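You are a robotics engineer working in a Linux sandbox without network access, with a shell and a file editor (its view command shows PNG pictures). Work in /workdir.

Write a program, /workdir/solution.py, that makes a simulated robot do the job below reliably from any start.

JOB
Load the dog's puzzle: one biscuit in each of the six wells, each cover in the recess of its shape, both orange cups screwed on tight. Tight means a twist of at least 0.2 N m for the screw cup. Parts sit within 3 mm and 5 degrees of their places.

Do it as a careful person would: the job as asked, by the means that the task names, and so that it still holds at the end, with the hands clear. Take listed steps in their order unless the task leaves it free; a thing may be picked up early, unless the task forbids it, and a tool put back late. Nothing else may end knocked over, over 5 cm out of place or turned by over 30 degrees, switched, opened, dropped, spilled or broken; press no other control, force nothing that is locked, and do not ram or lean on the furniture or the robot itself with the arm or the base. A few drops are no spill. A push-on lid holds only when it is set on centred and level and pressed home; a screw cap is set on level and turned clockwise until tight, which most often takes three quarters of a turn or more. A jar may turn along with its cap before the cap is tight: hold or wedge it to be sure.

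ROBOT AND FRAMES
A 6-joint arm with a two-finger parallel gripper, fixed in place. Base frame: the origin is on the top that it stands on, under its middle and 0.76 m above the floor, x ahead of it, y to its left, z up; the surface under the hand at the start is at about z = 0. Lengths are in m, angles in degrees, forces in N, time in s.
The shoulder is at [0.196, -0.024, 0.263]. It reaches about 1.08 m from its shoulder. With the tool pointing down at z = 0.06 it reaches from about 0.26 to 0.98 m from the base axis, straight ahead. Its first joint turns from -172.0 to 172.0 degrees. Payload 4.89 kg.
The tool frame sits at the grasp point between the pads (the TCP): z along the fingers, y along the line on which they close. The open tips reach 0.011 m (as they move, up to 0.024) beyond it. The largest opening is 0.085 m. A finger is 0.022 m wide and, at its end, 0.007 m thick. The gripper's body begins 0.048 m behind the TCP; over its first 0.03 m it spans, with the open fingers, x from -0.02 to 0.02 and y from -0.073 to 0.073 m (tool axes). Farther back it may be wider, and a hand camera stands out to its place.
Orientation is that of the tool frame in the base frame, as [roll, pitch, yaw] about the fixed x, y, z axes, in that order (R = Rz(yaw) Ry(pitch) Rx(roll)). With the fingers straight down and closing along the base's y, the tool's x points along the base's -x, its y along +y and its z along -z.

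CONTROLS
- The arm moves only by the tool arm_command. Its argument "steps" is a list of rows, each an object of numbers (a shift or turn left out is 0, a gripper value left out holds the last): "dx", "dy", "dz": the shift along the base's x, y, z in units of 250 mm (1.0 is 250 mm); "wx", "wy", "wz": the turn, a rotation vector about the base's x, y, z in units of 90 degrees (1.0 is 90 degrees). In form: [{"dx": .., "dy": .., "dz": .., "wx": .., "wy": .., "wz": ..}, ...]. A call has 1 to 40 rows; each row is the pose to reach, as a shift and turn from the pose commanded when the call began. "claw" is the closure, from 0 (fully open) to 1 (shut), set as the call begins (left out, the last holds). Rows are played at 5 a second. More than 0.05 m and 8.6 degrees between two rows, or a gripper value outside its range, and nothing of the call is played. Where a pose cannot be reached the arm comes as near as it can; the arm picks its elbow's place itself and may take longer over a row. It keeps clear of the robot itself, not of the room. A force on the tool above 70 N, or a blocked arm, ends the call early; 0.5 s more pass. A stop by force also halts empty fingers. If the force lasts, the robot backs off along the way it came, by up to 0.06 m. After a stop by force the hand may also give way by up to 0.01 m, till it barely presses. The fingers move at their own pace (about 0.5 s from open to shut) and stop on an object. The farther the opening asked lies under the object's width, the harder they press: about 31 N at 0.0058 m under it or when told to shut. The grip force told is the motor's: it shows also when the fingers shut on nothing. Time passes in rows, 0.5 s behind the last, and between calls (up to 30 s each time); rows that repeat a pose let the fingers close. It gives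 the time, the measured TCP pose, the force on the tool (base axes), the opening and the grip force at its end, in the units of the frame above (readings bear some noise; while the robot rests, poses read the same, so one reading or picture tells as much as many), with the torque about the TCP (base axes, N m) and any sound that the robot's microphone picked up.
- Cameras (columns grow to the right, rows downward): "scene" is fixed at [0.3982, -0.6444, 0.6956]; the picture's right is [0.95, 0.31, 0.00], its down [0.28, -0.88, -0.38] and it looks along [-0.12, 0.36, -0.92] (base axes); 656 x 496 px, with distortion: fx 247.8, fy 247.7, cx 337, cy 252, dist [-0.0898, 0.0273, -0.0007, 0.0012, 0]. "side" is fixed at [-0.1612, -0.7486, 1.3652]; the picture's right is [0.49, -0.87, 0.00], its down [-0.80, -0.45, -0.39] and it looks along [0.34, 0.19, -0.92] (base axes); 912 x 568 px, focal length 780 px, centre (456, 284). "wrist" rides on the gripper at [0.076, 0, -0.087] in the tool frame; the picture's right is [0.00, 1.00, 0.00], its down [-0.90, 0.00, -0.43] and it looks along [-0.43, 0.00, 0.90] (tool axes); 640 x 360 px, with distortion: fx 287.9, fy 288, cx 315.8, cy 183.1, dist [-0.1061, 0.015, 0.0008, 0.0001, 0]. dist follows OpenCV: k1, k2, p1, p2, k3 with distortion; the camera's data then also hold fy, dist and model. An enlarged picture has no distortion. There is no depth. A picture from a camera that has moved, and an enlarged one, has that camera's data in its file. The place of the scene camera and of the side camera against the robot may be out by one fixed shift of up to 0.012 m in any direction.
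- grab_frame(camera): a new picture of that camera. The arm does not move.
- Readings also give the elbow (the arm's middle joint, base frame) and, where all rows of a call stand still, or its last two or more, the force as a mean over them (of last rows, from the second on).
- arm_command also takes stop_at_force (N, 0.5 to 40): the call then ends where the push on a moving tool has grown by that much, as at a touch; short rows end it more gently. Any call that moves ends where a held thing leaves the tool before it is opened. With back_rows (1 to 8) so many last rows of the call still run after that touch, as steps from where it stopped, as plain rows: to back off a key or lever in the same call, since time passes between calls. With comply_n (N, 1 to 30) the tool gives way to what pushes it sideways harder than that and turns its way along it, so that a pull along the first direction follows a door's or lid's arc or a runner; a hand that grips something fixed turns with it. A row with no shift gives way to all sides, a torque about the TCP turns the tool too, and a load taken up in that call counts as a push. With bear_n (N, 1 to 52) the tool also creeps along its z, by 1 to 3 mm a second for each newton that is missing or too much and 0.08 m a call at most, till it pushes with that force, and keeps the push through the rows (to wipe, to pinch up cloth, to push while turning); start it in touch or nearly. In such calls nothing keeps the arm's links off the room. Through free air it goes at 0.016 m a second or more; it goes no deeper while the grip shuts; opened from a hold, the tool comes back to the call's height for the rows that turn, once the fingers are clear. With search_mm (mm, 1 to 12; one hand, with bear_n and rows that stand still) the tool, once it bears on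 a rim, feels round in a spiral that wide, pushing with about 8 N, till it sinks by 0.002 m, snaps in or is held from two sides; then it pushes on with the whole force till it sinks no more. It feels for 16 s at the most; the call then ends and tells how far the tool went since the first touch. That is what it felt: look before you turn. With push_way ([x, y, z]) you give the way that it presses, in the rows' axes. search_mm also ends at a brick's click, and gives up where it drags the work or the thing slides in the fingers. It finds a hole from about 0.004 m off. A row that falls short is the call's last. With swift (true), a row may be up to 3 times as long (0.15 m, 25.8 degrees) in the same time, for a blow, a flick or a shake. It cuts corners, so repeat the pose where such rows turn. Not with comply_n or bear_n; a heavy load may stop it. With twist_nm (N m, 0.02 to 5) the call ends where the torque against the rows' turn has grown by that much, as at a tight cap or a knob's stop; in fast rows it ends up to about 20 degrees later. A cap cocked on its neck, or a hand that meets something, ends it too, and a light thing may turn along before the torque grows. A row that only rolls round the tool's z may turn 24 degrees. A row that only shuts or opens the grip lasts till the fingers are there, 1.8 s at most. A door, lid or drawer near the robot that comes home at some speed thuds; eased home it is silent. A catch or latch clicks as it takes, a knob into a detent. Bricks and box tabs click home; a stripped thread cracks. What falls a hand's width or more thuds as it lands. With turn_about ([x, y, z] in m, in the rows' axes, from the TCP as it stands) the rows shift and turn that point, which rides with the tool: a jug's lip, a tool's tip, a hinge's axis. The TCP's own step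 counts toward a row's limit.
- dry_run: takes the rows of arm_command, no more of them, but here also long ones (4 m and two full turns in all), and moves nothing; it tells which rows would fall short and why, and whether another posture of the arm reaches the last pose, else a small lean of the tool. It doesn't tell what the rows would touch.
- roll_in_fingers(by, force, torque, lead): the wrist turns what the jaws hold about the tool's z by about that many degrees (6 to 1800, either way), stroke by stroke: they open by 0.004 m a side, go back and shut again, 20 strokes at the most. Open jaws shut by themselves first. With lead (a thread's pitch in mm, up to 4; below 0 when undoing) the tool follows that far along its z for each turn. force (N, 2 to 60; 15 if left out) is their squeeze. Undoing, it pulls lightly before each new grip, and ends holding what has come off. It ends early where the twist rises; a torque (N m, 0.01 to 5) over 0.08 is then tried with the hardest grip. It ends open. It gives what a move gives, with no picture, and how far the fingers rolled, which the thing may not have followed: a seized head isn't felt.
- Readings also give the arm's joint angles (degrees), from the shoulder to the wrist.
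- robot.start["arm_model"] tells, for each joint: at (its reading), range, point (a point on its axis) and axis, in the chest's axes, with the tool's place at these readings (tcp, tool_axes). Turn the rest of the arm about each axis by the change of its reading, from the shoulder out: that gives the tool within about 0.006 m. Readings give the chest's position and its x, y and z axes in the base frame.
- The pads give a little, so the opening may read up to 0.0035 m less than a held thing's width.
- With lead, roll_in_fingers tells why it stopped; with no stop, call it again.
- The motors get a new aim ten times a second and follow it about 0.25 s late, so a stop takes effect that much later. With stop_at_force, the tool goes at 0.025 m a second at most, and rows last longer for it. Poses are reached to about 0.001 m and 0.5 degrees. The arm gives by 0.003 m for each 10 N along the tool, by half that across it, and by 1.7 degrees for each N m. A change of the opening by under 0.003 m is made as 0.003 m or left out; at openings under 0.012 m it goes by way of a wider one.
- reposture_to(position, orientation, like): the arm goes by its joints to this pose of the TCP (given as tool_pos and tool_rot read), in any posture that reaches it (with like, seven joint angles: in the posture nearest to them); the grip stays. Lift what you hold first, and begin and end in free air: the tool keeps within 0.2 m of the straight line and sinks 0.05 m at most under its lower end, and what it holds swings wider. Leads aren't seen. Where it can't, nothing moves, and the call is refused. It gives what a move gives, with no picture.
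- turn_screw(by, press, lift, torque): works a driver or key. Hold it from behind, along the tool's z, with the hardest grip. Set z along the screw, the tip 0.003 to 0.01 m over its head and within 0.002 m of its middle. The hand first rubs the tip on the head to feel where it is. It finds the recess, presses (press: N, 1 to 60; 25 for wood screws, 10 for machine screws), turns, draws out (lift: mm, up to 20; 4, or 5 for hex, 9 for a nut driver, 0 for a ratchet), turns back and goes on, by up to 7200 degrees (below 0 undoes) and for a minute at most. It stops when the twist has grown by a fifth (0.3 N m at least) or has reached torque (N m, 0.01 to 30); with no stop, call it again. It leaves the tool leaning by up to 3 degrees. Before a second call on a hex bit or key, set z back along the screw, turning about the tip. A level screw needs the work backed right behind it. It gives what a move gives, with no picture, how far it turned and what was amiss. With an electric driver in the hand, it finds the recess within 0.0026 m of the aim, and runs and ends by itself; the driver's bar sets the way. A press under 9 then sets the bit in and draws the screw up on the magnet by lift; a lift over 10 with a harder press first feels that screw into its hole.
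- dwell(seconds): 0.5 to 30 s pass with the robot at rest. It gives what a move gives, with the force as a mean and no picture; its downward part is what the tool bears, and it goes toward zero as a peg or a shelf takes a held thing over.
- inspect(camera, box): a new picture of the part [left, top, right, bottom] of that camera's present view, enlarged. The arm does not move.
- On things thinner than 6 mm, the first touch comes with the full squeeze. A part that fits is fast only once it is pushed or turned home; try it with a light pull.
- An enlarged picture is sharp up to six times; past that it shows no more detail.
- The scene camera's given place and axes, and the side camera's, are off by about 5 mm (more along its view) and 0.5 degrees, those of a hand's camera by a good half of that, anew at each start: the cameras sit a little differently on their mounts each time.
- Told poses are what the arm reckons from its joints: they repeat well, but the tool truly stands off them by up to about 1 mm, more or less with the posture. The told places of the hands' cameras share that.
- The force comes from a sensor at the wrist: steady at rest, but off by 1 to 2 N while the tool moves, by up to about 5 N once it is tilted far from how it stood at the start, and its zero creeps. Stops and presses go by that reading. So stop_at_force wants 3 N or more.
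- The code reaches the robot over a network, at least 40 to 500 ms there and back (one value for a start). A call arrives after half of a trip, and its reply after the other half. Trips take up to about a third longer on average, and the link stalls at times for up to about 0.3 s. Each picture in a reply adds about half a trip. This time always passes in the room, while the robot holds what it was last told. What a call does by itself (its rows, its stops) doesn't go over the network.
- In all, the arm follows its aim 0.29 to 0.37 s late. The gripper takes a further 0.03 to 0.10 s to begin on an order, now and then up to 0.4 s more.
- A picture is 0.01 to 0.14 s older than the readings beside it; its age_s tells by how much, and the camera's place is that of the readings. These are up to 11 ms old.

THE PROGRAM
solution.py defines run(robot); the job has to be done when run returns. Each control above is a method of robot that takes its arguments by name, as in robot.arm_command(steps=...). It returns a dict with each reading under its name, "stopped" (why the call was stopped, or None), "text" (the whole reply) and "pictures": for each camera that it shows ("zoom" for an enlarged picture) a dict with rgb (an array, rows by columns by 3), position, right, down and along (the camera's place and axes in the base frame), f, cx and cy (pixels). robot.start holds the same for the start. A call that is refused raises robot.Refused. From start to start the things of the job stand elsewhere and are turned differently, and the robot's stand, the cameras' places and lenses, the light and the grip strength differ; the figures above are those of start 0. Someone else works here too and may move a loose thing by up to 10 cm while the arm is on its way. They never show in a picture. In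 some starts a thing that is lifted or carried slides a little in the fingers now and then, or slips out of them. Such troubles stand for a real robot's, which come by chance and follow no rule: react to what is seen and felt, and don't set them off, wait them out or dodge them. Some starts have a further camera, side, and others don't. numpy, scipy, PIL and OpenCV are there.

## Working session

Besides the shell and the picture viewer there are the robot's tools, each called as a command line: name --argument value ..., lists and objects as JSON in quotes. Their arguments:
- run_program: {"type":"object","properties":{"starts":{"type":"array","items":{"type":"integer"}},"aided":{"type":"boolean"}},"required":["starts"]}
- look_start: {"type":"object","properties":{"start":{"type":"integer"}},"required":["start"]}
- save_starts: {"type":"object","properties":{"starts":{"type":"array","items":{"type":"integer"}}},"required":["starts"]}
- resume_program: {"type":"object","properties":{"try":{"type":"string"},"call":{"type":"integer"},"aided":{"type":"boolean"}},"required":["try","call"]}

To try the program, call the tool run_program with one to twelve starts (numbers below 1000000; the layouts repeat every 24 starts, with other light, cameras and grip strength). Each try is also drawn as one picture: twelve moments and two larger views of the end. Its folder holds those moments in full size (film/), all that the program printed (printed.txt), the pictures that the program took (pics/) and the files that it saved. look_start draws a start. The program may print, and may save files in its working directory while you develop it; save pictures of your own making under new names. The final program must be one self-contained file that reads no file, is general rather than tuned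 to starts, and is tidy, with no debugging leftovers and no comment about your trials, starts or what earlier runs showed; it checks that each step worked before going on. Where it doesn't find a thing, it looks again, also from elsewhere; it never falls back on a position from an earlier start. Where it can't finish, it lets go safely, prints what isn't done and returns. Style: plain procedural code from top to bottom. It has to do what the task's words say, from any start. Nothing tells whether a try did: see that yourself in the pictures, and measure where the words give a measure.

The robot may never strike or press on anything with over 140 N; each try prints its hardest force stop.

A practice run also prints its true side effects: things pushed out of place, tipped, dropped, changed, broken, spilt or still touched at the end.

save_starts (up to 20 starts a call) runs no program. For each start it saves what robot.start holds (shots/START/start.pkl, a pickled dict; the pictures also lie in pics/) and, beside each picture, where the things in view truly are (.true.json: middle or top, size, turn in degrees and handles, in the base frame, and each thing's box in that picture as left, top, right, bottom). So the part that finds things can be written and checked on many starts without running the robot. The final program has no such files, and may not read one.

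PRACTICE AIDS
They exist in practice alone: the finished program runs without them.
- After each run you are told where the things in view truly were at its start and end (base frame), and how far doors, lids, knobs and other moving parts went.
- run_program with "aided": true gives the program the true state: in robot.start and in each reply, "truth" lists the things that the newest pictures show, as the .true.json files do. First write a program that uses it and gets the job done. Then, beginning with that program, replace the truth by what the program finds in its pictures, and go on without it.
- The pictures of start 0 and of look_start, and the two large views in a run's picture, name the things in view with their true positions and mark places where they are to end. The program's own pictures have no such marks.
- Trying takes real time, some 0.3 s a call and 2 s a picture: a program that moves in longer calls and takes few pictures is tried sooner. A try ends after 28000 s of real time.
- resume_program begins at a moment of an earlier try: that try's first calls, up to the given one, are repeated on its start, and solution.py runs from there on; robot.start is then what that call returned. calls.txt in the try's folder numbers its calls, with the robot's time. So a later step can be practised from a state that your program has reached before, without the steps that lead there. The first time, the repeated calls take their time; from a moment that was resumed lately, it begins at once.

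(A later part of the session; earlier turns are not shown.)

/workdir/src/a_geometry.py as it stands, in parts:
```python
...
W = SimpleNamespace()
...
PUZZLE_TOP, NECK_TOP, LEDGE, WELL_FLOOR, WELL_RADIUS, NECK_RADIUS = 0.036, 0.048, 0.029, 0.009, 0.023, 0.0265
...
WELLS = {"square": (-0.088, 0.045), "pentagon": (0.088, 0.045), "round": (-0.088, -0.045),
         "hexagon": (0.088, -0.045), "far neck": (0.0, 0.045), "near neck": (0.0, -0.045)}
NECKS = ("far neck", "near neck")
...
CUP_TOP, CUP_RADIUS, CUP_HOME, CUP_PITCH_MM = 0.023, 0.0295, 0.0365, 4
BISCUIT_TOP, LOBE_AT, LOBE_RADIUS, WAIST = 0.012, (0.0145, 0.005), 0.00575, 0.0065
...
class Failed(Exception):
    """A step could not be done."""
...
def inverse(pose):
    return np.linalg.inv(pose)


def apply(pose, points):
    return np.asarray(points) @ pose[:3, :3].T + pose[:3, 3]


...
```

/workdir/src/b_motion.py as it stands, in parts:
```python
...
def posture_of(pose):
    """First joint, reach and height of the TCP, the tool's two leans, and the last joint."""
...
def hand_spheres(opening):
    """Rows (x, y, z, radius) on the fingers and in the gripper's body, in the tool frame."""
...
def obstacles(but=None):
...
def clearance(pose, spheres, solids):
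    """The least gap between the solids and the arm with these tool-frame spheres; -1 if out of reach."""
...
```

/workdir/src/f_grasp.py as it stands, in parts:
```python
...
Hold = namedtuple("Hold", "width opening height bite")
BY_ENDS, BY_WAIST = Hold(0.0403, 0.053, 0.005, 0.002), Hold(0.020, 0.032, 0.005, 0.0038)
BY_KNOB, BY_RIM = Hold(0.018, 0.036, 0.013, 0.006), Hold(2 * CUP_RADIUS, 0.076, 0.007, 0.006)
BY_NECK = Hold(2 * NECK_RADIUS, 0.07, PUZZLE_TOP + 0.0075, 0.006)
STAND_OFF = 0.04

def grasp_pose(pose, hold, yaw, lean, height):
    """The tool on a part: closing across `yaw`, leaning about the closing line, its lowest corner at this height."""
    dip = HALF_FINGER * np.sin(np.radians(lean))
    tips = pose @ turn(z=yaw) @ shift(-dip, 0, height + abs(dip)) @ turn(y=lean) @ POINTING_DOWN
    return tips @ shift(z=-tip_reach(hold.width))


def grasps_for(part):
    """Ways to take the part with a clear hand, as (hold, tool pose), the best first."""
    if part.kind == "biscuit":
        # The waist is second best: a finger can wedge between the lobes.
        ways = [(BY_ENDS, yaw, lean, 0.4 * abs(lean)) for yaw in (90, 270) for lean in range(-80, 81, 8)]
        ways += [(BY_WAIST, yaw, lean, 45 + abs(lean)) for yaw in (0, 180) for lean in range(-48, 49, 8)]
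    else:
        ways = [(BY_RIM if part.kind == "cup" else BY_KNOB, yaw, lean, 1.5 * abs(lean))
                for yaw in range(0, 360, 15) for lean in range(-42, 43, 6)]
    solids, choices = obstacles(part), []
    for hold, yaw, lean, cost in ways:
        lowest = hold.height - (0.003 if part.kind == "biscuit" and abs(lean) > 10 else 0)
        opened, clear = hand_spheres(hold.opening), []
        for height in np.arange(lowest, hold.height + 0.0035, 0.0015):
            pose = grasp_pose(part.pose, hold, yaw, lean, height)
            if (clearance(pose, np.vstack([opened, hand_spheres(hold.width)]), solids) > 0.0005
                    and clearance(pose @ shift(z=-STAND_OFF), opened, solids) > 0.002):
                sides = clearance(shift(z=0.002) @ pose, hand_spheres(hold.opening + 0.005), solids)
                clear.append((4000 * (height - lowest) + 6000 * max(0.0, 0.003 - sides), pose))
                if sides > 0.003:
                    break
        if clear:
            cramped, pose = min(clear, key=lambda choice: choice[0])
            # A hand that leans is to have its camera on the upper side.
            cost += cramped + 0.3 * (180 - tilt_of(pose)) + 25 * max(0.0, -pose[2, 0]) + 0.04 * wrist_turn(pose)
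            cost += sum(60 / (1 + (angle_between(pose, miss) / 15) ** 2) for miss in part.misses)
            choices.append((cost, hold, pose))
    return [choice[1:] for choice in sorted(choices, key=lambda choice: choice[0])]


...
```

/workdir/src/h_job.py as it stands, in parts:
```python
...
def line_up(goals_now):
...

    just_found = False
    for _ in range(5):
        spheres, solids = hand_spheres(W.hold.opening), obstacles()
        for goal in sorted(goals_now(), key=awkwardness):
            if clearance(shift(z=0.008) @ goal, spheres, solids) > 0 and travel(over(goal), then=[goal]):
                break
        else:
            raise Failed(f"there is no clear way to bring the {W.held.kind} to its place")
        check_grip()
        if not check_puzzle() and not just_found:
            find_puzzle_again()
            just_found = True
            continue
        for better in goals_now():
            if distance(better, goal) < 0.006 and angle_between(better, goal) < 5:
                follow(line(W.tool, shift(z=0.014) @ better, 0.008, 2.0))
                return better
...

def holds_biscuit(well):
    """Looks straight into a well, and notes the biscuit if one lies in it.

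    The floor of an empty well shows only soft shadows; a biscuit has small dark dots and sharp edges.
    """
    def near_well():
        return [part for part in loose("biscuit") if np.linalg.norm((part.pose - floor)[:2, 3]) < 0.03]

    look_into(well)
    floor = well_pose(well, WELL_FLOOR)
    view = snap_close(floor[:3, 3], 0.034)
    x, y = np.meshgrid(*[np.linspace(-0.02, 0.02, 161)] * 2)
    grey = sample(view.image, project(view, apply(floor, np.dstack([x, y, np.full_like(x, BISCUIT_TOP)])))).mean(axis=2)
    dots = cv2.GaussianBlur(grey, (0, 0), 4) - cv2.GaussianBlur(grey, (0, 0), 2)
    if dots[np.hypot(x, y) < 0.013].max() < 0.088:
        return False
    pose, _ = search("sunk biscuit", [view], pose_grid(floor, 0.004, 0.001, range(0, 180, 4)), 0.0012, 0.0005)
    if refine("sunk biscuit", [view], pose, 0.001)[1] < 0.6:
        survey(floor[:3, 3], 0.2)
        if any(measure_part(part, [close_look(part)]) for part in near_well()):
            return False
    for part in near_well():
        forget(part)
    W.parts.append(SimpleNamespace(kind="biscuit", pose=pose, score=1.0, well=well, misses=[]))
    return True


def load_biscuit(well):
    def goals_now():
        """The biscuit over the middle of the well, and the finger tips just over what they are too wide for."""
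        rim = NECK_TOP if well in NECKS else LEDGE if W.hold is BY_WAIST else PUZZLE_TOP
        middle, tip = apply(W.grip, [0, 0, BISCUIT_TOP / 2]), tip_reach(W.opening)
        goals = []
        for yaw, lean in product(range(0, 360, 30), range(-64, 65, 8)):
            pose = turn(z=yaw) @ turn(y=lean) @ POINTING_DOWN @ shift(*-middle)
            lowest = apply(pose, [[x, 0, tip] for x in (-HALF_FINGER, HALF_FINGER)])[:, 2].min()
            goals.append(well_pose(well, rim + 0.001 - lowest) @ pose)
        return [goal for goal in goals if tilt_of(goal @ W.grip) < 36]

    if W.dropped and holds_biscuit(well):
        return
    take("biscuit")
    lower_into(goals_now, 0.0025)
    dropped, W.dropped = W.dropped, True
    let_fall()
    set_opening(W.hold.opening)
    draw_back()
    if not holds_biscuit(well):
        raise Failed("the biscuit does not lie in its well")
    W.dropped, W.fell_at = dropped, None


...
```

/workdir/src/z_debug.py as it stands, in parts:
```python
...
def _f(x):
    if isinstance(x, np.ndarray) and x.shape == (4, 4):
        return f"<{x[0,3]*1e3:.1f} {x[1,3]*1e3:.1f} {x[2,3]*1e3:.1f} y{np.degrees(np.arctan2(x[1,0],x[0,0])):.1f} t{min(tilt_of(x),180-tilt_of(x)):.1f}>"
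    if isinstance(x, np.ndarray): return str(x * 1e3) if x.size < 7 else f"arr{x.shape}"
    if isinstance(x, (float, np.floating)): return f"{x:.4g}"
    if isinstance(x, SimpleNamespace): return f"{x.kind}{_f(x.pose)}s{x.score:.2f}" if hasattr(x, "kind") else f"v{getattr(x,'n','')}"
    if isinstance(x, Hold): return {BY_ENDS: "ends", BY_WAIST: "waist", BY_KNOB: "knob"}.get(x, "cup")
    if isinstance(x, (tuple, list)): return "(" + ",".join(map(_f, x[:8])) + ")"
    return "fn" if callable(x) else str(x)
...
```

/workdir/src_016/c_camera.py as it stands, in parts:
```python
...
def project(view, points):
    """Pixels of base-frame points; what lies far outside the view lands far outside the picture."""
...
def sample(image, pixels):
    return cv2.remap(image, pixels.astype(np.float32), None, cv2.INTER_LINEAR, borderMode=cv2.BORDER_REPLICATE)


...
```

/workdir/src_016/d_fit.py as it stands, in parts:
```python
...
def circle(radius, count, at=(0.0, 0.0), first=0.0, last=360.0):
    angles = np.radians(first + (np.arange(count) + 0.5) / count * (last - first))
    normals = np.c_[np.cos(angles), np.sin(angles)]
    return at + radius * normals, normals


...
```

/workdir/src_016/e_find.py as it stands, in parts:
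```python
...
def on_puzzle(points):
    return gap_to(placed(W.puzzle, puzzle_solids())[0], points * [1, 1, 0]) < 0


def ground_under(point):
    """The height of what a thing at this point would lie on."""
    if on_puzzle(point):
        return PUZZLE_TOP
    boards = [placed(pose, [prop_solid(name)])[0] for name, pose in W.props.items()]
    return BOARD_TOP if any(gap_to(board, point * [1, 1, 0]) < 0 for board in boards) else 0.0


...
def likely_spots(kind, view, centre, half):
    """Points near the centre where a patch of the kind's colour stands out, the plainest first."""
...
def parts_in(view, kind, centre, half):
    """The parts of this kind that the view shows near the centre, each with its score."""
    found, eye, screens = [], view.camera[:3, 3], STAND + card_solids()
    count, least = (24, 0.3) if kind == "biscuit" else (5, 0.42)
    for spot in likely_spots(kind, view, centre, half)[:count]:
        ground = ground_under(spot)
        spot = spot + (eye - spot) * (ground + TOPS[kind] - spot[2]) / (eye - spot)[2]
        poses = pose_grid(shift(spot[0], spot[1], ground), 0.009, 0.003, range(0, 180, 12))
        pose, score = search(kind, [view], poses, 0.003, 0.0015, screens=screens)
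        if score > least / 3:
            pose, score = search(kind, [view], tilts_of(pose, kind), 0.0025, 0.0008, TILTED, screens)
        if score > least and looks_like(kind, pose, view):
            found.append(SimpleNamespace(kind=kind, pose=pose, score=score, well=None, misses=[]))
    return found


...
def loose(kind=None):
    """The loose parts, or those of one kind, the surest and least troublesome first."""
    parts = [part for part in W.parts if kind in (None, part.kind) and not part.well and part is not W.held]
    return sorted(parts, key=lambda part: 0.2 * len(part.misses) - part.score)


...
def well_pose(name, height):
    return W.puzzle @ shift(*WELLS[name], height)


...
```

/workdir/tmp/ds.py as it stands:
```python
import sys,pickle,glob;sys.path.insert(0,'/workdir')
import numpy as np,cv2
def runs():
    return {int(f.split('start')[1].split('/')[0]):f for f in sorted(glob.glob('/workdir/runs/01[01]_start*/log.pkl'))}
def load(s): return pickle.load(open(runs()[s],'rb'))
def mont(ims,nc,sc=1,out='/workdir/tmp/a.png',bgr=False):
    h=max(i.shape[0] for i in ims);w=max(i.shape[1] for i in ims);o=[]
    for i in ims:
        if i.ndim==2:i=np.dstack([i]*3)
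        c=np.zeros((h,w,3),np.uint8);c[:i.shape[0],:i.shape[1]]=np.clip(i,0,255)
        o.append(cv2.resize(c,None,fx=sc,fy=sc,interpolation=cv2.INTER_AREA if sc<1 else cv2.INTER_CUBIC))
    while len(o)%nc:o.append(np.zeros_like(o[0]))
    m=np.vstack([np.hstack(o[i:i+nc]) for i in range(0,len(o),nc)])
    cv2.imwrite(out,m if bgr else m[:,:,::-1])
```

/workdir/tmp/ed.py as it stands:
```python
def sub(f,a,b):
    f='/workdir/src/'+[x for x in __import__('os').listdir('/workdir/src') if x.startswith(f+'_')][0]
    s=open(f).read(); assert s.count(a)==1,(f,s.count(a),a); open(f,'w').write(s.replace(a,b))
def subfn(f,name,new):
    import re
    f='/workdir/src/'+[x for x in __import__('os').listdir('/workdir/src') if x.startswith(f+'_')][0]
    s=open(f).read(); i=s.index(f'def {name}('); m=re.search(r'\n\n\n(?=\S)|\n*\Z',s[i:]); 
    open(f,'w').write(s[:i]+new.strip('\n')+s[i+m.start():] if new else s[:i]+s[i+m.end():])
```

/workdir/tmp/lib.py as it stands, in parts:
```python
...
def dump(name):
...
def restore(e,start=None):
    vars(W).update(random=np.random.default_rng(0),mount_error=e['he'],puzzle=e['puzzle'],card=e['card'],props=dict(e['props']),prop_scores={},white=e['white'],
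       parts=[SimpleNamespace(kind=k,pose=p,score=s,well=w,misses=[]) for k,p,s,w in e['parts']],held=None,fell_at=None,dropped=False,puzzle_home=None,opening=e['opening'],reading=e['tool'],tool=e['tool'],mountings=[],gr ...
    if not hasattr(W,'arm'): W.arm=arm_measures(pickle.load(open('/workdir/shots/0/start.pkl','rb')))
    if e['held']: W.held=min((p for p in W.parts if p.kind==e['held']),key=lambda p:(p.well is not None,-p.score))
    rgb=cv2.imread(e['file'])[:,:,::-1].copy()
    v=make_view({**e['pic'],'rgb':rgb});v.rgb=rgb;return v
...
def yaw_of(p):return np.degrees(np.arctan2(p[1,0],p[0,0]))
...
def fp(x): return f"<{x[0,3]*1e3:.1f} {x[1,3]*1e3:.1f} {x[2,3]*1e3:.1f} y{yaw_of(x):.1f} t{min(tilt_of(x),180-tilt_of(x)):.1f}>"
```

View /workdir/tmp/a.png

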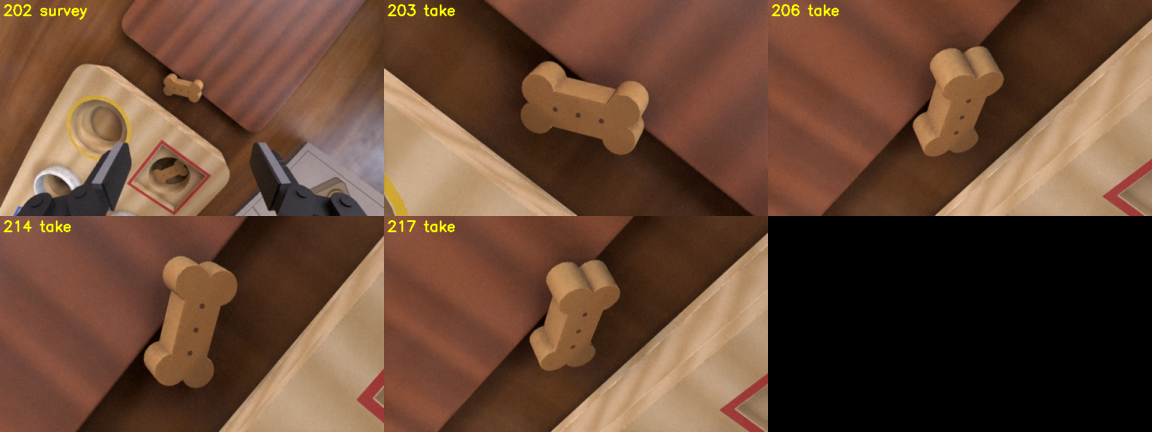

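```bash
cd /workdir/tmp && cat > t25.py <<'E'
from lib import *
D=dump('018_start104')
e=[e for e in D if e['n']==217][0]; v=restore(e)
p=[q for q in W.parts if q.kind=='biscuit' and not q.well][0]
print(fp(p.pose),p.pose[:3,:3]); print({k:fp(x) for k,x in W.props.items()}, fp(W.card))
g=grasps_for(p); print(len(g))
sol=obstacles(p)
for hold,yaw,leans in ((BY_ENDS,90,range(-80,81,8)),(BY_ENDS,270,range(-80,81,8)),(BY_WAIST,0,range(-48,49,16))):
  for lean in leans:
    out=[]
    for h in (0.002,0.005,0.008):
        pose=grasp_pose(p.pose,hold,yaw,lean,h)
        sp=np.vstack([hand_spheres(hold.opening),hand_spheres(hold.width)])
        c=[clearance(pose,sp,[s]) for s in sol]
        out.append((int(np.argmin(c)),round(min(c)*1e3,1)))
    print(hold.width,yaw,lean,posture_of(pose)[3:],out)
E
python t25.py
```

```text
<345.3 -350.7 7.9 y115.4 t28.6> [[-0.42 -0.77  0.48]
 [ 0.88 -0.48 -0.01]
 [ 0.24  0.41  0.88]]
{'large board': '<825.2 -350.8 0.0 y0.1 t0.0>', 'plate': '<877.3 -56.6 0.0 y-4.9 t0.0>', 'small board': '<217.1 -349.3 0.0 y-0.1 t0.0>'} <513.6 -193.7 0.0 y-1.1 t0.0>
0
0.0403 90 -80 [ 124.38  -63.26 -163.  ] [(0, np.float64(-118.3)), (0, np.float64(-115.7)), (0, np.float64(-113.1))]
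0.0403 90 -72 [ 106.2   -64.24 -179.39] [(0, -1000.0), (0, -1000.0), (0, -1000.0)]
0.0403 90 -64 [ 88.22 -63.37 164.46] [(0, np.float64(-89.5)), (0, np.float64(-86.8)), (0, np.float64(-84.2))]
0.0403 90 -56 [ 72.18 -60.89 150.21] [(0, np.float64(-73.0)), (0, np.float64(-70.4)), (0, np.float64(-67.7))]
0.0403 90 -48 [ 58.79 -57.17 138.48] [(8, np.float64(-67.6)), (8, np.float64(-67.6)), (8, np.float64(-67.6))]
0.0403 90 -40 [ 47.91 -52.57 129.05] [(8, np.float64(-69.4)), (8, np.float64(-69.5)), (8, np.float64(-68.1))]
0.0403 90 -32 [ 39.1  -47.32 121.41] [(8, np.float64(-55.0)), (8, np.float64(-52.4)), (8, np.float64(-49.8))]
0.0403 90 -24 [ 31.97 -41.59 115.06] [(8, np.float64(-36.9)), (8, np.float64(-34.2)), (8, np.float64(-31.6))]
0.0403 90 -16 [ 26.21 -35.49 109.63] [(8, np.float64(-19.1)), (9, np.float64(-18.9)), (9, np.float64(-20.3))]
0.0403 90 -8 [ 21.65 -29.08 104.83] [(8, np.float64(-15.4)), (8, np.float64(-16.9)), (8, np.float64(-14.6))]
0.0403 90 0 [ 18.17 -22.42 100.44] [(8, np.float64(-13.5)), (8, np.float64(-15.0)), (8, np.float64(-12.9))]
0.0403 90 8 [ 15.76 -15.54  96.43] [(8, np.float64(-12.6)), (8, np.float64(-11.6)), (8, np.float64(-9.4))]
0.0403 90 16 [14.34 -8.54 92.55] [(8, np.float64(-10.9)), (8, np.float64(-8.7)), (8, np.float64(-8.3))]
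0.0403 90 24 [13.92 -1.5  88.7 ] [(8, np.float64(-8.1)), (8, np.float64(-6.3)), (8, np.float64(-7.7))]
0.0403 90 32 [14.51  5.5  84.77] [(8, np.float64(-6.0)), (8, np.float64(-5.3)), (8, np.float64(-6.7))]
0.0403 90 40 [16.15 12.38 80.66] [(8, np.float64(-4.4)), (8, np.float64(-3.9)), (8, np.float64(-5.3))]
0.0403 90 48 [18.86 19.04 76.3 ] [(8, np.float64(-1.5)), (8, np.float64(-2.2)), (8, np.float64(-3.6))]
0.0403 90 56 [22.69 25.4  71.58] [(8, np.float64(0.2)), (8, np.float64(-1.2)), (8, np.float64(-2.7))]
0.0403 90 64 [27.68 31.37 66.39] [(0, np.float64(-0.0)), (8, np.float64(-1.3)), (8, np.float64(-2.7))]
0.0403 90 72 [33.87 36.89 60.61] [(0, np.float64(-1.0)), (8, np.float64(-1.0)), (8, np.float64(-2.4))]
0.0403 90 80 [41.32 41.89 54.11] [(0, np.float64(-2.0)), (8, np.float64(-0.3)), (8, np.float64(-1.7))]
0.0403 270 -80 [  41.32   41.89 -125.89] [(7, np.float64(-25.8)), (7, np.float64(-23.2)), (7, np.float64(-20.6))]
0.0403 270 -72 [  33.87   36.89 -119.39] [(7, np.float64(-6.1)), (7, np.float64(-3.5)), (8, np.float64(-2.4))]
0.0403 270 -64 [  27.68   31.37 -113.61] [(0, np.float64(-0.0)), (8, np.float64(-1.3)), (8, np.float64(-2.7))]
0.0403 270 -56 [  22.69   25.4  -108.42] [(8, np.float64(0.2)), (8, np.float64(-1.2)), (8, np.float64(-2.7))]
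0.0403 270 -48 [  18.86   19.04 -103.7 ] [(8, np.float64(-1.5)), (8, np.float64(-2.2)), (8, np.float64(-3.6))]
0.0403 270 -40 [ 16.15  12.38 -99.34] [(8, np.float64(-4.4)), (8, np.float64(-3.9)), (8, np.float64(-5.3))]
0.0403 270 -32 [ 14.51   5.5  -95.23] [(8, np.float64(-6.0)), (8, np.float64(-5.3)), (8, np.float64(-6.7))]
0.0403 270 -24 [ 13.92  -1.5  -91.3 ] [(8, np.float64(-8.1)), (8, np.float64(-6.3)), (8, np.float64(-7.7))]
0.0403 270 -16 [ 14.34  -8.54 -87.45] [(8, np.float64(-10.9)), (8, np.float64(-8.7)), (8, np.float64(-8.3))]
0.0403 270 -8 [ 15.76 -15.54 -83.57] [(8, np.float64(-12.6)), (8, np.float64(-11.6)), (8, np.float64(-9.4))]
0.0403 270 0 [ 18.17 -22.42 -79.56] [(8, np.float64(-13.5)), (8, np.float64(-15.0)), (8, np.float64(-12.9))]
0.0403 270 8 [ 21.65 -29.08 -75.17] [(8, np.float64(-15.4)), (8, np.float64(-16.9)), (8, np.float64(-14.6))]
0.0403 270 16 [ 26.21 -35.49 -70.37] [(8, np.float64(-16.9)), (8, np.float64(-18.2)), (8, np.float64(-16.6))]
0.0403 270 24 [ 31.97 -41.59 -64.94] [(8, np.float64(-20.4)), (8, np.float64(-19.1)), (8, np.float64(-19.1))]
0.0403 270 32 [ 39.1  -47.32 -58.59] [(8, np.float64(-24.3)), (8, np.float64(-21.6)), (9, np.float64(-22.1))]
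0.0403 270 40 [ 47.91 -52.57 -50.95] [(8, np.float64(-33.6)), (8, np.float64(-31.0)), (8, np.float64(-28.3))]
0.0403 270 48 [ 58.79 -57.17 -41.52] [(8, np.float64(-52.4)), (8, np.float64(-49.8)), (8, np.float64(-47.1))]
0.0403 270 56 [ 72.18 -60.89 -29.79] [(8, np.float64(-70.6)), (8, np.float64(-68.7)), (8, np.float64(-66.1))]
0.0403 270 64 [ 88.22 -63.37 -15.54] [(8, np.float64(-68.5)), (8, np.float64(-68.5)), (8, np.float64(-68.6))]
0.0403 270 72 [106.2  -64.24   0.61] [(8, np.float64(-83.2)), (8, np.float64(-80.6)), (8, np.float64(-77.9))]
0.0403 270 80 [124.38 -63.26  17.  ] [(0, np.float64(-100.2)), (0, np.float64(-97.6)), (0, np.float64(-94.9))]
0.02 0 -48 [  65.29  -12.21 -158.66] [(8, np.float64(-32.6)), (8, np.float64(-30.0)), (8, np.float64(-27.5))]
0.02 0 -32 [  50.06  -15.98 -161.33] [(8, np.float64(-24.9)), (8, np.float64(-22.3)), (8, np.float64(-21.0))]
0.02 0 -16 [  34.42  -19.45 -164.85] [(8, np.float64(-18.9)), (8, np.float64(-20.0)), (8, np.float64(-18.4))]
0.02 0 0 [  18.2   -22.4  -169.49] [(8, np.float64(-17.3)), (8, np.float64(-18.3)), (8, np.float64(-15.7))]
0.02 0 16 [   1.4   -24.36 -175.17] [(0, -1000.0), (0, -1000.0), (0, -1000.0)]
0.02 0 32 [-16.07 -24.76 177.78] [(0, -1000.0), (0, -1000.0), (0, -1000.0)]
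0.02 0 48 [-33.9  -22.5  169.63] [(3, np.float64(-34.8)), (3, np.float64(-33.3)), (3, np.float64(-31.8))]
```

```bash
cd /workdir && grep -nE 'left the tool|slipped' runs/01[5-8]*/log.txt | cut -c1-250; echo; for s in 97 102; do n=$(grep -n 'left the tool' runs/018_start$s/log.txt | head -1 | cut -d: -f1); sed -n $((n-6)),$((n+22))p runs/018_start$s/log.txt | cut -c1-200; echo; done
```

```text
runs/015_start75/log.txt:115: !! #91 arm_command tool_pos: [0.397, 0.1094, 0.0908] mean force: [0.32, -0.55, -2.43] moment: [0.09, 0.06, 0.0] opening: 0.0455 grasp_force: 0.0 stops so far: 1, the hardest at 70 N stopped in row 5: the held thing left 
runs/015_start75/log.txt:133: !! #110 arm_command tool_pos: [0.397, 0.1174, 0.0905] mean force: [0.23, -0.22, -2.22] moment: [0.07, 0.03, 0.0] opening: 0.0455 grasp_force: 0.0 stops so far: 3, the hardest at 70 N stopped in row 5: the held thing left
runs/015_start75/log.txt:144: !! #121 arm_command tool_pos: [0.3967, 0.1252, 0.0899] mean force: [0.43, -0.01, -2.82] moment: [0.06, 0.05, 0.0] opening: 0.0455 grasp_force: 0.1 stops so far: 4, the hardest at 70 N stopped in row 5: the held thing lef
runs/015_start75/log.txt:155: !! #132 arm_command tool_pos: [0.3965, 0.1321, 0.0904] mean force: [-0.12, -0.01, -2.01] moment: [0.05, 0.04, 0.0] opening: 0.0455 grasp_force: 0.0 stops so far: 5, the hardest at 70 N stopped in row 5: the held thing le
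runs/015_start75/log.txt:290: !! #232 arm_command tool_pos: [0.4022, 0.139, 0.0903] mean force: [0.62, -0.96, -4.82] moment: [0.09, 0.03, -0.01] opening: 0.0455 grasp_force: 0.0 stops so far: 6, the hardest at 70 N stopped in row 5: the held thing le
runs/015_start75/log.txt:817:   !! #621 arm_command tool_pos: [0.3973, 0.1106, 0.0575] mean force: [0.37, 8.91, 5.87] moment: [-0.05, 0.17, 0.02] opening: 0.0465 grasp_force: 0.8 stops so far: 6, the hardest at 70 N stopped in row 30: the held thing 
runs/016_start77/log.txt:345:    !! #251 arm_command tool_pos: [0.2204, -0.1572, 0.0346] mean force: [1.29, -0.6, 1.32] moment: [0.03, 0.15, 0.05] opening: 0.0157 grasp_force: 2.9 stopped in row 5: the held thing left the tool; the commanded pose is 
runs/017_start76/log.txt:125:   !! #110 arm_command tool_pos: [0.193, -0.379, 0.0961] moment: [-0.19, -0.19, -0.02] opening: 0.0139 grasp_force: 0.1 stopped in row 12: the held thing left the tool; the commanded pose is now the measured one
runs/017_start76/log.txt:126:   FAILED line_up the biscuit slipped out of the fingers
runs/017_start82/log.txt:153:    !! #125 arm_command tool_pos: [0.1375, -0.2729, 0.0411] mean force: [-0.32, 0.04, -0.14] moment: [0.01, -0.06, 0.0] opening: 0.0178 grasp_force: 0.1 stopped in row 5: the held thing left the tool; the commanded pose i
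runs/017_start88/log.txt:276:   !! #213 arm_command tool_pos: [0.2718, -0.384, 0.0947] moment: [-0.05, 0.08, 0.04] opening: 0.0184 grasp_force: 0.0 stopped in row 13: the held thing left the tool; the commanded pose is now the measured one
runs/017_start88/log.txt:277:   FAILED line_up the biscuit slipped out of the fingers
runs/017_start98/log.txt:144:    !! #104 arm_command tool_pos: [1.0452, -0.2383, 0.0307] mean force: [-0.84, 1.07, 0.99] moment: [-0.14, -0.14, -0.01] opening: 0.0129 grasp_force: 2.4 stopped in row 5: the held thing left the tool; the commanded pose
runs/018_start102/log.txt:249:   !! #183 arm_command tool_pos: [0.3045, -0.1057, 0.0841] mean force: [0.27, 1.02, -0.52] moment: [-0.07, 0.1, -0.01] opening: 0.0384 grasp_force: 0.1 stopped in row 6: the held thing left the tool; the commanded pose i
runs/018_start102/log.txt:250:   FAILED take the biscuit slipped out of the fingers
runs/018_start103/log.txt:533:   !! #417 arm_command tool_pos: [0.0554, -0.4078, 0.0498] moment: [-0.17, 0.08, 0.05] opening: 0.0128 grasp_force: 2.6 stopped in row 3: the held thing left the tool; the commanded pose is now the measured one
runs/018_start107/log.txt:575:   !! #406 arm_command tool_pos: [0.2736, -0.2121, 0.0503] moment: [-0.17, -0.1, -0.08] opening: 0.0148 grasp_force: 0.0 stopped in row 3: the held thing left the tool; the commanded pose is now the measured one
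runs/018_start107/log.txt:576:   FAILED take the biscuit slipped out of the fingers
runs/018_start97/log.txt:211:   !! #158 arm_command tool_pos: [0.3299, -0.4577, 0.0923] moment: [-0.05, 0.03, -0.05] opening: 0.0384 grasp_force: 0.1 stopped in row 13: the held thing left the tool; the commanded pose is now the measured one
runs/018_start97/log.txt:212:   FAILED line_up the biscuit slipped out of the fingers

    refine biscuit (<116.4 -415.2 10.0 y131.6 t0.0>,0.9032)
   measure_part True
   approach (ends,<116.4 -415.2 37.6 y41.6 t0.0>) [-100.9    0.4    0.     0.    -0.    37.5]
   feel_to False goal <116.4 -415.2 37.6 y41.6 t0.0> at <116.4 -415.2 37.6 y41.6 t0.0> F [0.1, 0.1, 0.2]
   set_opening 0.0383 -> 0.04 4.1N
  [280s #156] line_up fn
   !! #158 arm_command tool_pos: [0.3299, -0.4577, 0.0923] moment: [-0.05, 0.03, -0.05] opening: 0.0384 grasp_force: 0.1 stopped in row 13: the held thing left the tool; the commanded pose is now the 
   FAILED line_up the biscuit slipped out of the fingers
 [283s #158] load_biscuit near neck
   look_at True [-53.    0.7   0.1  14.8  -2.7 -10.3]
    refine puzzle (<512.6 -367.5 0.3 y0.4 t0.0>,0.8652)
    refine puzzle (<512.4 -367.6 0.8 y0.4 t0.0>,0.8636)
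  holds_biscuit near neck False
  [287s #162] take biscuit
   [287s #162] survey [ 329.8 -457.7    0. ] 0.28
    look_at True [-71.5   0.6   0.2  14.7  -3.1 -11.6]
    note_parts bis(293,-501 0.65) bis(183,-462 0.53) rou(821,-403 0.79) hex(923,-298 0.79) pen(732,-308 0.77) cup(730,-450 0.76) cup(823,-298 0.75) squ(922,-402 0.70) bis(112,-328 0.59)
    -> survey True
   [292s #165] survey [ 293.3 -501.2    0. ] 0.2
    look_at True [-76.6   0.6   0.1  14.7  -3.  -11.2]
    note_parts bis(294,-503 0.71) bis(183,-463 0.55) rou(821,-403 0.79) hex(923,-298 0.79) pen(732,-308 0.77) cup(730,-450 0.76) cup(823,-298 0.75) squ(922,-402 0.70) bis(112,-328 0.59)
    -> survey True
    search biscuit (v169) (<292.7 -502.7 -1.0 y64.8 t7.1>,0.7485)
    refine biscuit (<294.2 -502.6 1.0 y64.7 t1.0>,0.8235)
    search biscuit (v169) (<294.1 -502.7 0.0 y64.7 t0.0>,0.7621)
    refine biscuit (<294.2 -502.8 0.0 y64.7 t0.0>,0.8235)
   measure_part True
   approach (ends,<294.2 -502.8 27.6 y154.7 t0.0>) [-79.    0.5   0.    0.   -0.  -53.7]
    search biscuit (v169,v172) (<294.2 -502.9 -0.6 y64.9 t0.8>,0.6937)

    search biscuit (v175,v178) (<296.3 -106.4 10.0 y90.8 t0.0>,0.825)
    refine biscuit (<296.3 -106.4 10.0 y90.8 t0.0>,0.9032)
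   measure_part True
   approach (ends,<297.9 -106.3 38.9 y-179.2 t8.0>) [-48.6   0.2   0.    5.2  -6.1 -49.2]
   feel_to False goal <297.9 -106.3 38.9 y-179.2 t8.0> at <297.9 -106.3 38.9 y-179.2 t8.0> F [0.7, 0.6, -0.5]
   set_opening 0.0383 -> 0.04 5.5N
   !! #183 arm_command tool_pos: [0.3045, -0.1057, 0.0841] mean force: [0.27, 1.02, -0.52] moment: [-0.07, 0.1, -0.01] opening: 0.0384 grasp_force: 0.1 stopped in row 6: the held thing left the tool; 
   FAILED take the biscuit slipped out of the fingers
 [338s #184] load_biscuit square
   look_at True [  2.5   0.5   0.1  14.6  -3.6 -13.5]
    refine puzzle (<579.5 155.0 -0.0 y44.9 t0.0>,0.85)
    refine puzzle (<579.5 155.0 -0.0 y44.9 t0.0>,0.85)
  holds_biscuit square False
  [343s #188] take biscuit
   [343s #188] survey [ 302.9 -105.7    0. ] 0.28
    look_at True [-44.2   0.3   0.2  14.1  -5.3 -20.1]
    note_parts bis(301,-103 0.74) bis(285,-174 0.68) cup(756,410 0.84) cup(812,311 0.83) hex(829,479 0.80) pen(646,379 0.65) squ(709,470 0.58)
    -> survey True
   [349s #191] survey [ 301.2 -103.3   10. ] 0.2
    look_at True [-44.    0.3   0.1  14.1  -5.3 -20.2]
    note_parts bis(302,-103 0.78) bis(284,-174 0.69) cup(756,410 0.84) cup(812,311 0.83) hex(829,479 0.80) pen(646,379 0.65) squ(709,470 0.58)
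    -> survey True
    search biscuit (v195) (<301.7 -101.4 10.2 y54.7 t9.1>,0.7509)
    refine biscuit (<301.7 -103.0 9.4 y54.7 t1.3>,0.8235)
    search biscuit (v195) (<301.9 -103.1 10.0 y54.6 t0.0>,0.7714)
    refine biscuit (<301.9 -103.2 10.0 y54.7 t0.0>,0.8235)
   measure_part True
   approach (ends,<303.2 -104.1 38.9 y144.7 t8.0>) [-51.3   0.2   0.    7.7  -2.2 -15.8]
    search biscuit (v195,v198) (<301.4 -102.9 9.6 y54.5 t3.2>,0.7449)
```

```bash
cd /workdir/tmp && cat > t26.py <<'E'
from lib import *
from collections import defaultdict
out=defaultdict(list)
for d in sorted(glob.glob('/workdir/runs/01[5-8]_*')):
    if not os.path.exists(d+'/dump.pkl'): continue
    D=pickle.load(open(d+'/dump.pkl','rb')); seen=set(); T=[]
    for e in D:
        T+= [(t['name'],np.array(t['centre'])) for t in (e['truth'] or [])]
    for e in D:
        if e['puzzle'] is None: continue
        W.puzzle=e['puzzle']
        for k,p,s,w in e['parts']:
            if w or (k,round(s,5)) in seen: continue
            seen.add((k,round(s,5)))
            real=any(k in n and np.linalg.norm(c[:2]-p[:2,3])<0.015 and abs(c[2]-p[2,3]-0.008)<0.02 for n,c in T)
            on=bool(on_puzzle(p[:3,3]))
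            out[(k if k in('biscuit','cup') else 'cover',on,real)].append(s)
            if on and s>0.4: print(os.path.basename(d),e['n'],k,round(s,2),real,(inverse(W.puzzle)@p)[:3,3]*1e3)
for k in sorted(out): print(k,len(out[k]),np.percentile(out[k],[0,2,10,50,90,98,100]))
E
python t26.py | tail -60
```

```text
015_start53 91 biscuit 1.0 True [42.34  0.42 41.81]
015_start53 95 biscuit 0.47 True [43.94 -3.22 36.36]
015_start53 166 biscuit 0.53 True [-44.4    5.7   35.74]
015_start53 190 biscuit 0.51 True [-43.59  -2.26  30.57]
015_start53 240 biscuit 0.49 True [-40.64  -4.91  49.68]
015_start53 263 biscuit 0.51 True [-41.01 -12.98  36.65]
015_start53 267 biscuit 0.54 True [-41.95 -13.29  29.71]
015_start53 287 biscuit 0.44 True [43.98  3.44 30.84]
015_start54 178 biscuit 1.0 True [43.95 -1.4  41.47]
015_start54 182 biscuit 0.44 True [44.32  0.74 36.43]
015_start60 121 biscuit 1.0 True [45.22  1.71 39.94]
015_start60 125 biscuit 0.5 True [44.47 -0.11 36.38]
015_start60 170 biscuit 0.48 True [-44.18  -0.25  36.09]
015_start60 215 biscuit 0.49 True [-44.89  -0.9   36.55]
015_start60 260 biscuit 0.5 True [-45.03   0.1   36.09]
015_start72 168 biscuit 1.0 True [-44.15   1.19  37.77]
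015_start72 172 biscuit 0.52 True [-44.7    1.98  35.84]
015_start72 217 biscuit 0.5 True [-42.48   0.77  35.01]
015_start74 160 biscuit 1.0 True [43.32 -0.25 37.37]
015_start74 164 biscuit 0.5 True [42.02 -0.21 36.36]
015_start74 214 biscuit 0.49 True [44.99  2.3  33.63]
015_start74 263 biscuit 0.47 True [43.58  2.36 34.89]
015_start75 384 biscuit 1.0 True [-44.4   -0.22  38.16]
015_start75 388 biscuit 0.47 True [-40.88   1.27  33.63]
018_start103 162 cup 0.42 False [-97.67 -39.78  37.05]
018_start107 119 cup 0.43 False [-95.12 -57.5   36.26]
018_start97 98 cup 0.43 False [-96.37 -51.91  36.18]
('biscuit', False, False) 33 [0.3  0.31 0.31 0.33 0.36 0.37 0.39]
('biscuit', False, True) 645 [0.31 0.35 0.48 0.66 0.76 0.78 0.8 ]
('biscuit', True, False) 15 [0.3  0.3  0.31 0.31 0.33 0.36 0.36]
('biscuit', True, True) 24 [0.44 0.44 0.47 0.5  1.   1.   1.  ]
('cover', False, False) 2 [0.45 0.45 0.46 0.51 0.56 0.57 0.58]
('cover', False, True) 572 [0.46 0.52 0.64 0.76 0.8  0.82 0.83]
('cup', False, False) 1 [0.42 0.42 0.42 0.42 0.42 0.42 0.42]
('cup', False, True) 274 [0.45 0.54 0.62 0.79 0.83 0.84 0.85]
('cup', True, False) 3 [0.42 0.42 0.42 0.43 0.43 0.43 0.43]
```

```bash
cd /workdir/tmp && cat > t27.py <<'E'
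from lib import *
S=[]
for d in sorted(glob.glob('/workdir/runs/01[5-8]_*')):
    if not os.path.exists(d+'/dump.pkl'): continue
    D=dump(os.path.basename(d))
    for e in D:
        if e['stack'] and e['stack'][-1]=='holds_biscuit' and 'file' in e and 'zoom' in e['file']:
            v=restore(e)
            ray=v.camera[:3,2]
            # which well
            px=[np.linalg.norm(project(v,well_pose(w,WELL_FLOOR)[:3,3])-v.size/2) for w in WELLS]
            w=list(WELLS)[int(np.argmin(px))]; floor=well_pose(w,WELL_FLOOR)
            t=[t for t in e['truth'] or [] if 'biscuit'==t['name'][-7:] and np.linalg.norm(np.array(t['centre'][:2])-floor[:2,3])<0.02]
            x,y=np.meshgrid(*[np.linspace(-0.025,0.025,201)]*2)
            im=sample(v.image,project(v,apply(floor,np.dstack([x,y,np.full_like(x,BISCUIT_TOP)]))))
            S.append(dict(run=os.path.basename(d),n=e['n'],w=w,im=im,white=W.white,truth=[(apply(inverse(floor),q['centre']),q.get('yaw',0)-yaw_of(floor),q.get('tilt')) for q in t]))
pickle.dump(S,open('wells.pkl','wb'))
print(len(S),sum(bool(s['truth']) for s in S))
E
python t27.py; cat > t28.py <<'E'
from lib import *
S=pickle.load(open('wells.pkl','rb'))
E_=[s for s in S if not s['truth']]; F=[s for s in S if s['truth']]
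ims=[np.clip((np.exp(s['im'])-12)*1.3,0,255).astype(np.uint8) for s in E_[:24]+F[::6][:24]]
mont(ims,12,0.55)
print([(s['run'],s['w']) for s in E_])
E
python t28.py
```

```text
157 139
[('015_start74', 'far neck'), ('015_start74', 'far neck'), ('015_start74', 'near neck'), ('015_start74', 'square'), ('015_start74', 'round'), ('015_start74', 'round'), ('017_start76', 'round'), ('017_start76', 'far neck'), ('017_start76', 'near neck'), ('017_start76', 'pentagon'), ('017_start76', 'hexagon'), ('017_start88', 'pentagon'), ('018_start102', 'square'), ('018_start102', 'round'), ('018_start107', 'round'), ('018_start97', 'near neck'), ('018_start97', 'square'), ('018_start97', 'round')]
```

View /workdir/tmp/a.png

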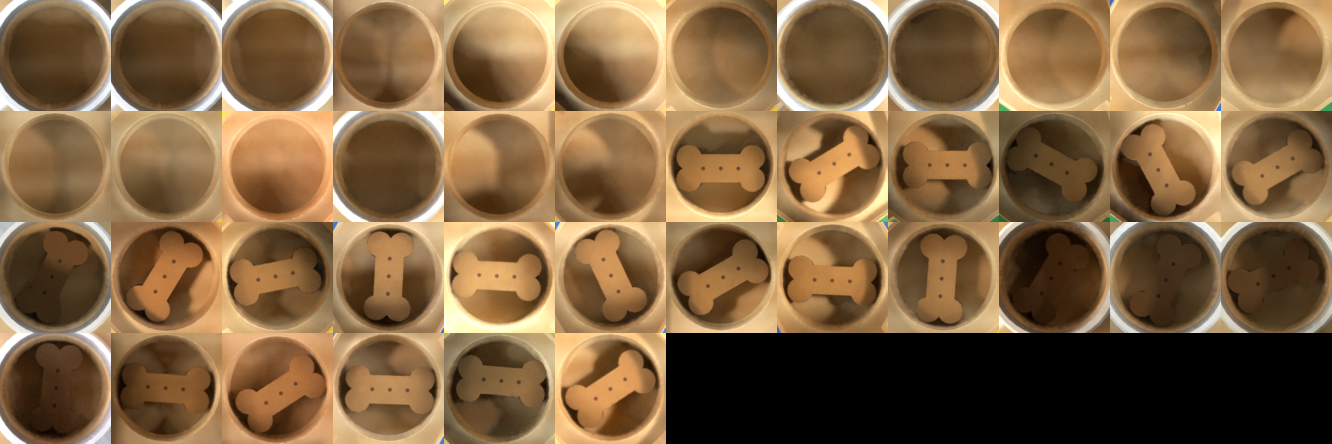

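```bash
cd /workdir/tmp && cat > t28.py <<'E'
from lib import *
S=pickle.load(open('wells.pkl','rb'))
x,y=np.meshgrid(*[np.linspace(-0.025,0.025,201)]*2); r=np.hypot(x,y)
R={True:[],False:[]}
for s in S:
    g=s['im'].mean(axis=2)
    dots=cv2.GaussianBlur(g,(0,0),4)-cv2.GaussianBlur(g,(0,0),2)
    d=dots[r<0.013].max()
    g2=g.copy()
    if s['truth']:
        dd=dots*(r<0.0135); m=np.zeros(g.shape,np.uint8)
        for k in range(3):
            i,j=np.unravel_index(np.argmax(dd),dd.shape); cv2.circle(m,(int(j),int(i)),8,1,-1); dd[m>0]=0
            cv2.circle(dd,(int(j),int(i)),20,0,-1)
        g2=cv2.inpaint(g.astype(np.float32)*50,m,4,cv2.INPAINT_NS)/50
    f=[]
    for a,b,p in((1.5,3,95),(2,4,95),(2,4,85),(2,4,99)):
        h=abs(cv2.GaussianBlur(g2,(0,0),b)-cv2.GaussianBlur(g2,(0,0),a)); f.append(np.percentile(h[r<0.0175],p))
    R[bool(s['truth'])].append([d,*f,s['w'] in NECKS])
np.set_printoptions(precision=4)
for k in R:
    A=np.array(R[k],float)
    for n in (0,1):
        print(k,n,(A[:,-1]==n).sum());print(np.percentile(A[A[:,-1]==n][:,:-1],[0,5,20,50,95,100],axis=0))
E
python t28.py
```

```text
True 0 91
[[0.182  0.0466 0.0547 0.0235 0.0861]
 [0.1847 0.0531 0.0603 0.0285 0.0928]
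 [0.193  0.0595 0.0694 0.0324 0.1006]
 [0.2002 0.0711 0.0829 0.0392 0.1156]
 [0.2572 0.0898 0.1042 0.0586 0.1473]
 [0.306  0.0921 0.1127 0.0634 0.1748]]
True 1 48
[[0.1161 0.016  0.0178 0.0088 0.0348]
 [0.1454 0.0189 0.0218 0.0113 0.0416]
 [0.1494 0.0226 0.0268 0.0134 0.0485]
 [0.1549 0.0299 0.0344 0.0176 0.0582]
 [0.1818 0.041  0.0518 0.0239 0.0877]
 [0.2095 0.0484 0.0606 0.026  0.0911]]
False 0 12
[[0.0112 0.0057 0.0079 0.0055 0.0104]
 [0.0142 0.0058 0.0083 0.0059 0.0107]
 [0.0189 0.0074 0.009  0.0063 0.0127]
 [0.0216 0.009  0.0107 0.0073 0.019 ]
 [0.0405 0.012  0.0171 0.0106 0.026 ]
 [0.0417 0.0124 0.0171 0.0112 0.0285]]
False 1 6
[[0.0156 0.0082 0.0084 0.0061 0.0111]
 [0.0156 0.0083 0.0087 0.0061 0.0118]
 [0.0158 0.0085 0.0099 0.0062 0.0139]
 [0.0169 0.0088 0.0104 0.0067 0.015 ]
 [0.0196 0.0103 0.0108 0.0073 0.0179]
 [0.0201 0.0104 0.0108 0.0074 0.0182]]
```

```bash
cd /workdir/tmp && cp -r ../src ../src_018 && cat > e1.py <<'E'
from ed import *
sub('f','''BY_ENDS, BY_WAIST = Hold(0.0403, 0.053, 0.005, 0.002), Hold(0.020, 0.032, 0.005, 0.0038)
BY_KNOB, BY_RIM = Hold(0.018, 0.036, 0.013, 0.006), Hold(2 * CUP_RADIUS, 0.076, 0.007, 0.006)
BY_NECK = Hold(2 * NECK_RADIUS, 0.07, PUZZLE_TOP + 0.0075, 0.006)
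''','''BY_ENDS, BY_CORNERS = Hold(0.0403, 0.053, 0.005, 0.002), Hold(0.0418, 0.053, 0.005, 0.002)
BY_WAIST, BY_KNOB = Hold(0.020, 0.032, 0.005, 0.0038), Hold(0.018, 0.036, 0.013, 0.006)
BY_RIM, BY_NECK = Hold(2 * CUP_RADIUS, 0.076, 0.007, 0.006), Hold(2 * NECK_RADIUS, 0.07, PUZZLE_TOP + 0.0075, 0.006)
''')
sub('f','''        # The waist is second best: a finger can wedge between the lobes.
        ways = [(BY_ENDS, yaw, lean, 0.4 * abs(lean)) for yaw in (90, 270) for lean in range(-80, 81, 8)]
''','''        # The waist comes last: a finger can wedge between the lobes.
        ways = [(BY_CORNERS if skew else BY_ENDS, yaw + skew, lean, 0.4 * abs(lean) + 20 * bool(skew))
                for yaw, skew, lean in product((90, 270), (0, -11, 11, -22, 22), range(-80, 81, 8))]
''')
sub('e','''    count, least = (24, 0.3) if kind == "biscuit" else (5, 0.42)
    for spot in likely_spots(kind, view, centre, half)[:count]:
        ground = ground_under(spot)
''','''    for spot in likely_spots(kind, view, centre, half)[:24 if kind == "biscuit" else 5]:
        # The wells and their painted outlines can pass for parts, so more is asked of a part on the puzzle.
        ground, least = ground_under(spot), (0.3 if kind == "biscuit" else 0.42) + 0.09 * on_puzzle(spot)
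''')
sub('e','''    """The loose parts, or those of one kind, the surest and least troublesome first."""
    parts = [part for part in W.parts if kind in (None, part.kind) and not part.well and part is not W.held]
    return sorted(parts, key=lambda part: 0.2 * len(part.misses) - part.score)
''','''    """The loose parts, or those of one kind: first what is in the way on the puzzle, then the surest."""
    parts = [part for part in W.parts if kind in (None, part.kind) and not part.well and part is not W.held]
    return sorted(parts, key=lambda part: 0.2 * len(part.misses) - part.score - 0.4 * on_puzzle(part.pose[:3, 3]))
''')
sub('h','''        else:
            raise Failed(f"there is no clear way to bring''','''        else:
            W.unsure_at = W.puzzle[:3, 3]
            raise Failed(f"there is no clear way to bring''')
import re,glob
for f in glob.glob('/workdir/src/*.py')+['lib.py']:
    s=open(f).read(); open(f,'w').write(s.replace('fell_at','unsure_at'))
sub('h','''def holds_biscuit(well):
    """Looks straight into a well, and notes the biscuit if one lies in it.

    The floor of an empty well shows only soft shadows; a biscuit has small dark dots and sharp edges.
    """
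''','''def holds_biscuit(well, faintest):
    """Looks straight into a well, and notes the biscuit if one lies in it.

    The floor of an empty well shows only soft shadows. A biscuit has small dark dots or, if it lies upside down,
    at least an outline sharper than `faintest`.
    """
''')
sub('h','''    if dots[np.hypot(x, y) < 0.013].max() < 0.088:
        return False
''','''    edges = abs(cv2.GaussianBlur(grey, (0, 0), 3) - cv2.GaussianBlur(grey, (0, 0), 1.5))
    if dots[np.hypot(x, y) < 0.013].max() < 0.088 and np.percentile(edges[np.hypot(x, y) < 0.0175], 95) < faintest:
        return False
''')
sub('h','W.dropped and holds_biscuit(well)','W.dropped and holds_biscuit(well, 0.024)')
sub('h','if not holds_biscuit(well):','if not holds_biscuit(well, 0.013):')
sub('z','BY_ENDS: "ends",','BY_ENDS: "ends", BY_CORNERS: "corners",')
E
python e1.py && cat > t25.py <<'E'
from lib import *
D=dump('018_start104')
e=[e for e in D if e['n']==217][0]; v=restore(e)
p=[q for q in W.parts if q.kind=='biscuit' and not q.well][0]
t0=time.time();g=grasps_for(p); print(len(g),time.time()-t0)
for h,pose in g[:10]: print(h.width,posture_of(pose),clearance(pose,hand_spheres(.053),obstacles(p)), (inverse(p.pose)@pose)[:3,1])
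E
python t25.py
```

```text
28 1.5625503063201904
0.0418 [-69.78   0.43   0.03   2.88   4.57 -75.3 ] 0.002580856984976788 [ 0.93 -0.37  0.  ]
0.0418 [-69.78   0.43   0.03   2.88   4.57 104.7 ] 0.002580856984976788 [-0.93  0.37 -0.  ]
0.0418 [-65.45   0.44   0.04   5.13  -2.79 -71.01] 0.0024343831434200944 [ 0.93 -0.37  0.  ]
0.0418 [-61.54   0.45   0.03   8.46  -9.8  -66.77] 0.002753134954101136 [ 0.93 -0.37  0.  ]
0.0418 [-65.45   0.44   0.04   5.13  -2.79 108.99] 0.00243438314342015 [-0.93  0.37 -0.  ]
0.0418 [-74.26   0.42   0.03   1.78  12.2  100.42] 0.002919136686382366 [-0.93  0.37 -0.  ]
0.0418 [-74.62   0.42   0.03   9.07  12.81  90.05] 0.0031696365170686 [-0.98  0.19 -0.  ]
0.0418 [-74.26   0.42   0.03   1.78  12.2  -79.58] 0.0029191366863823625 [ 0.93 -0.37  0.  ]
0.0418 [-78.88   0.4    0.03   1.93  19.98  95.93] 0.001822097369723199 [-0.93  0.37 -0.  ]
0.0418 [-78.94   0.4    0.03  10.65  20.08  85.51] 0.004168165315838516 [-0.98  0.19 -0.  ]
```

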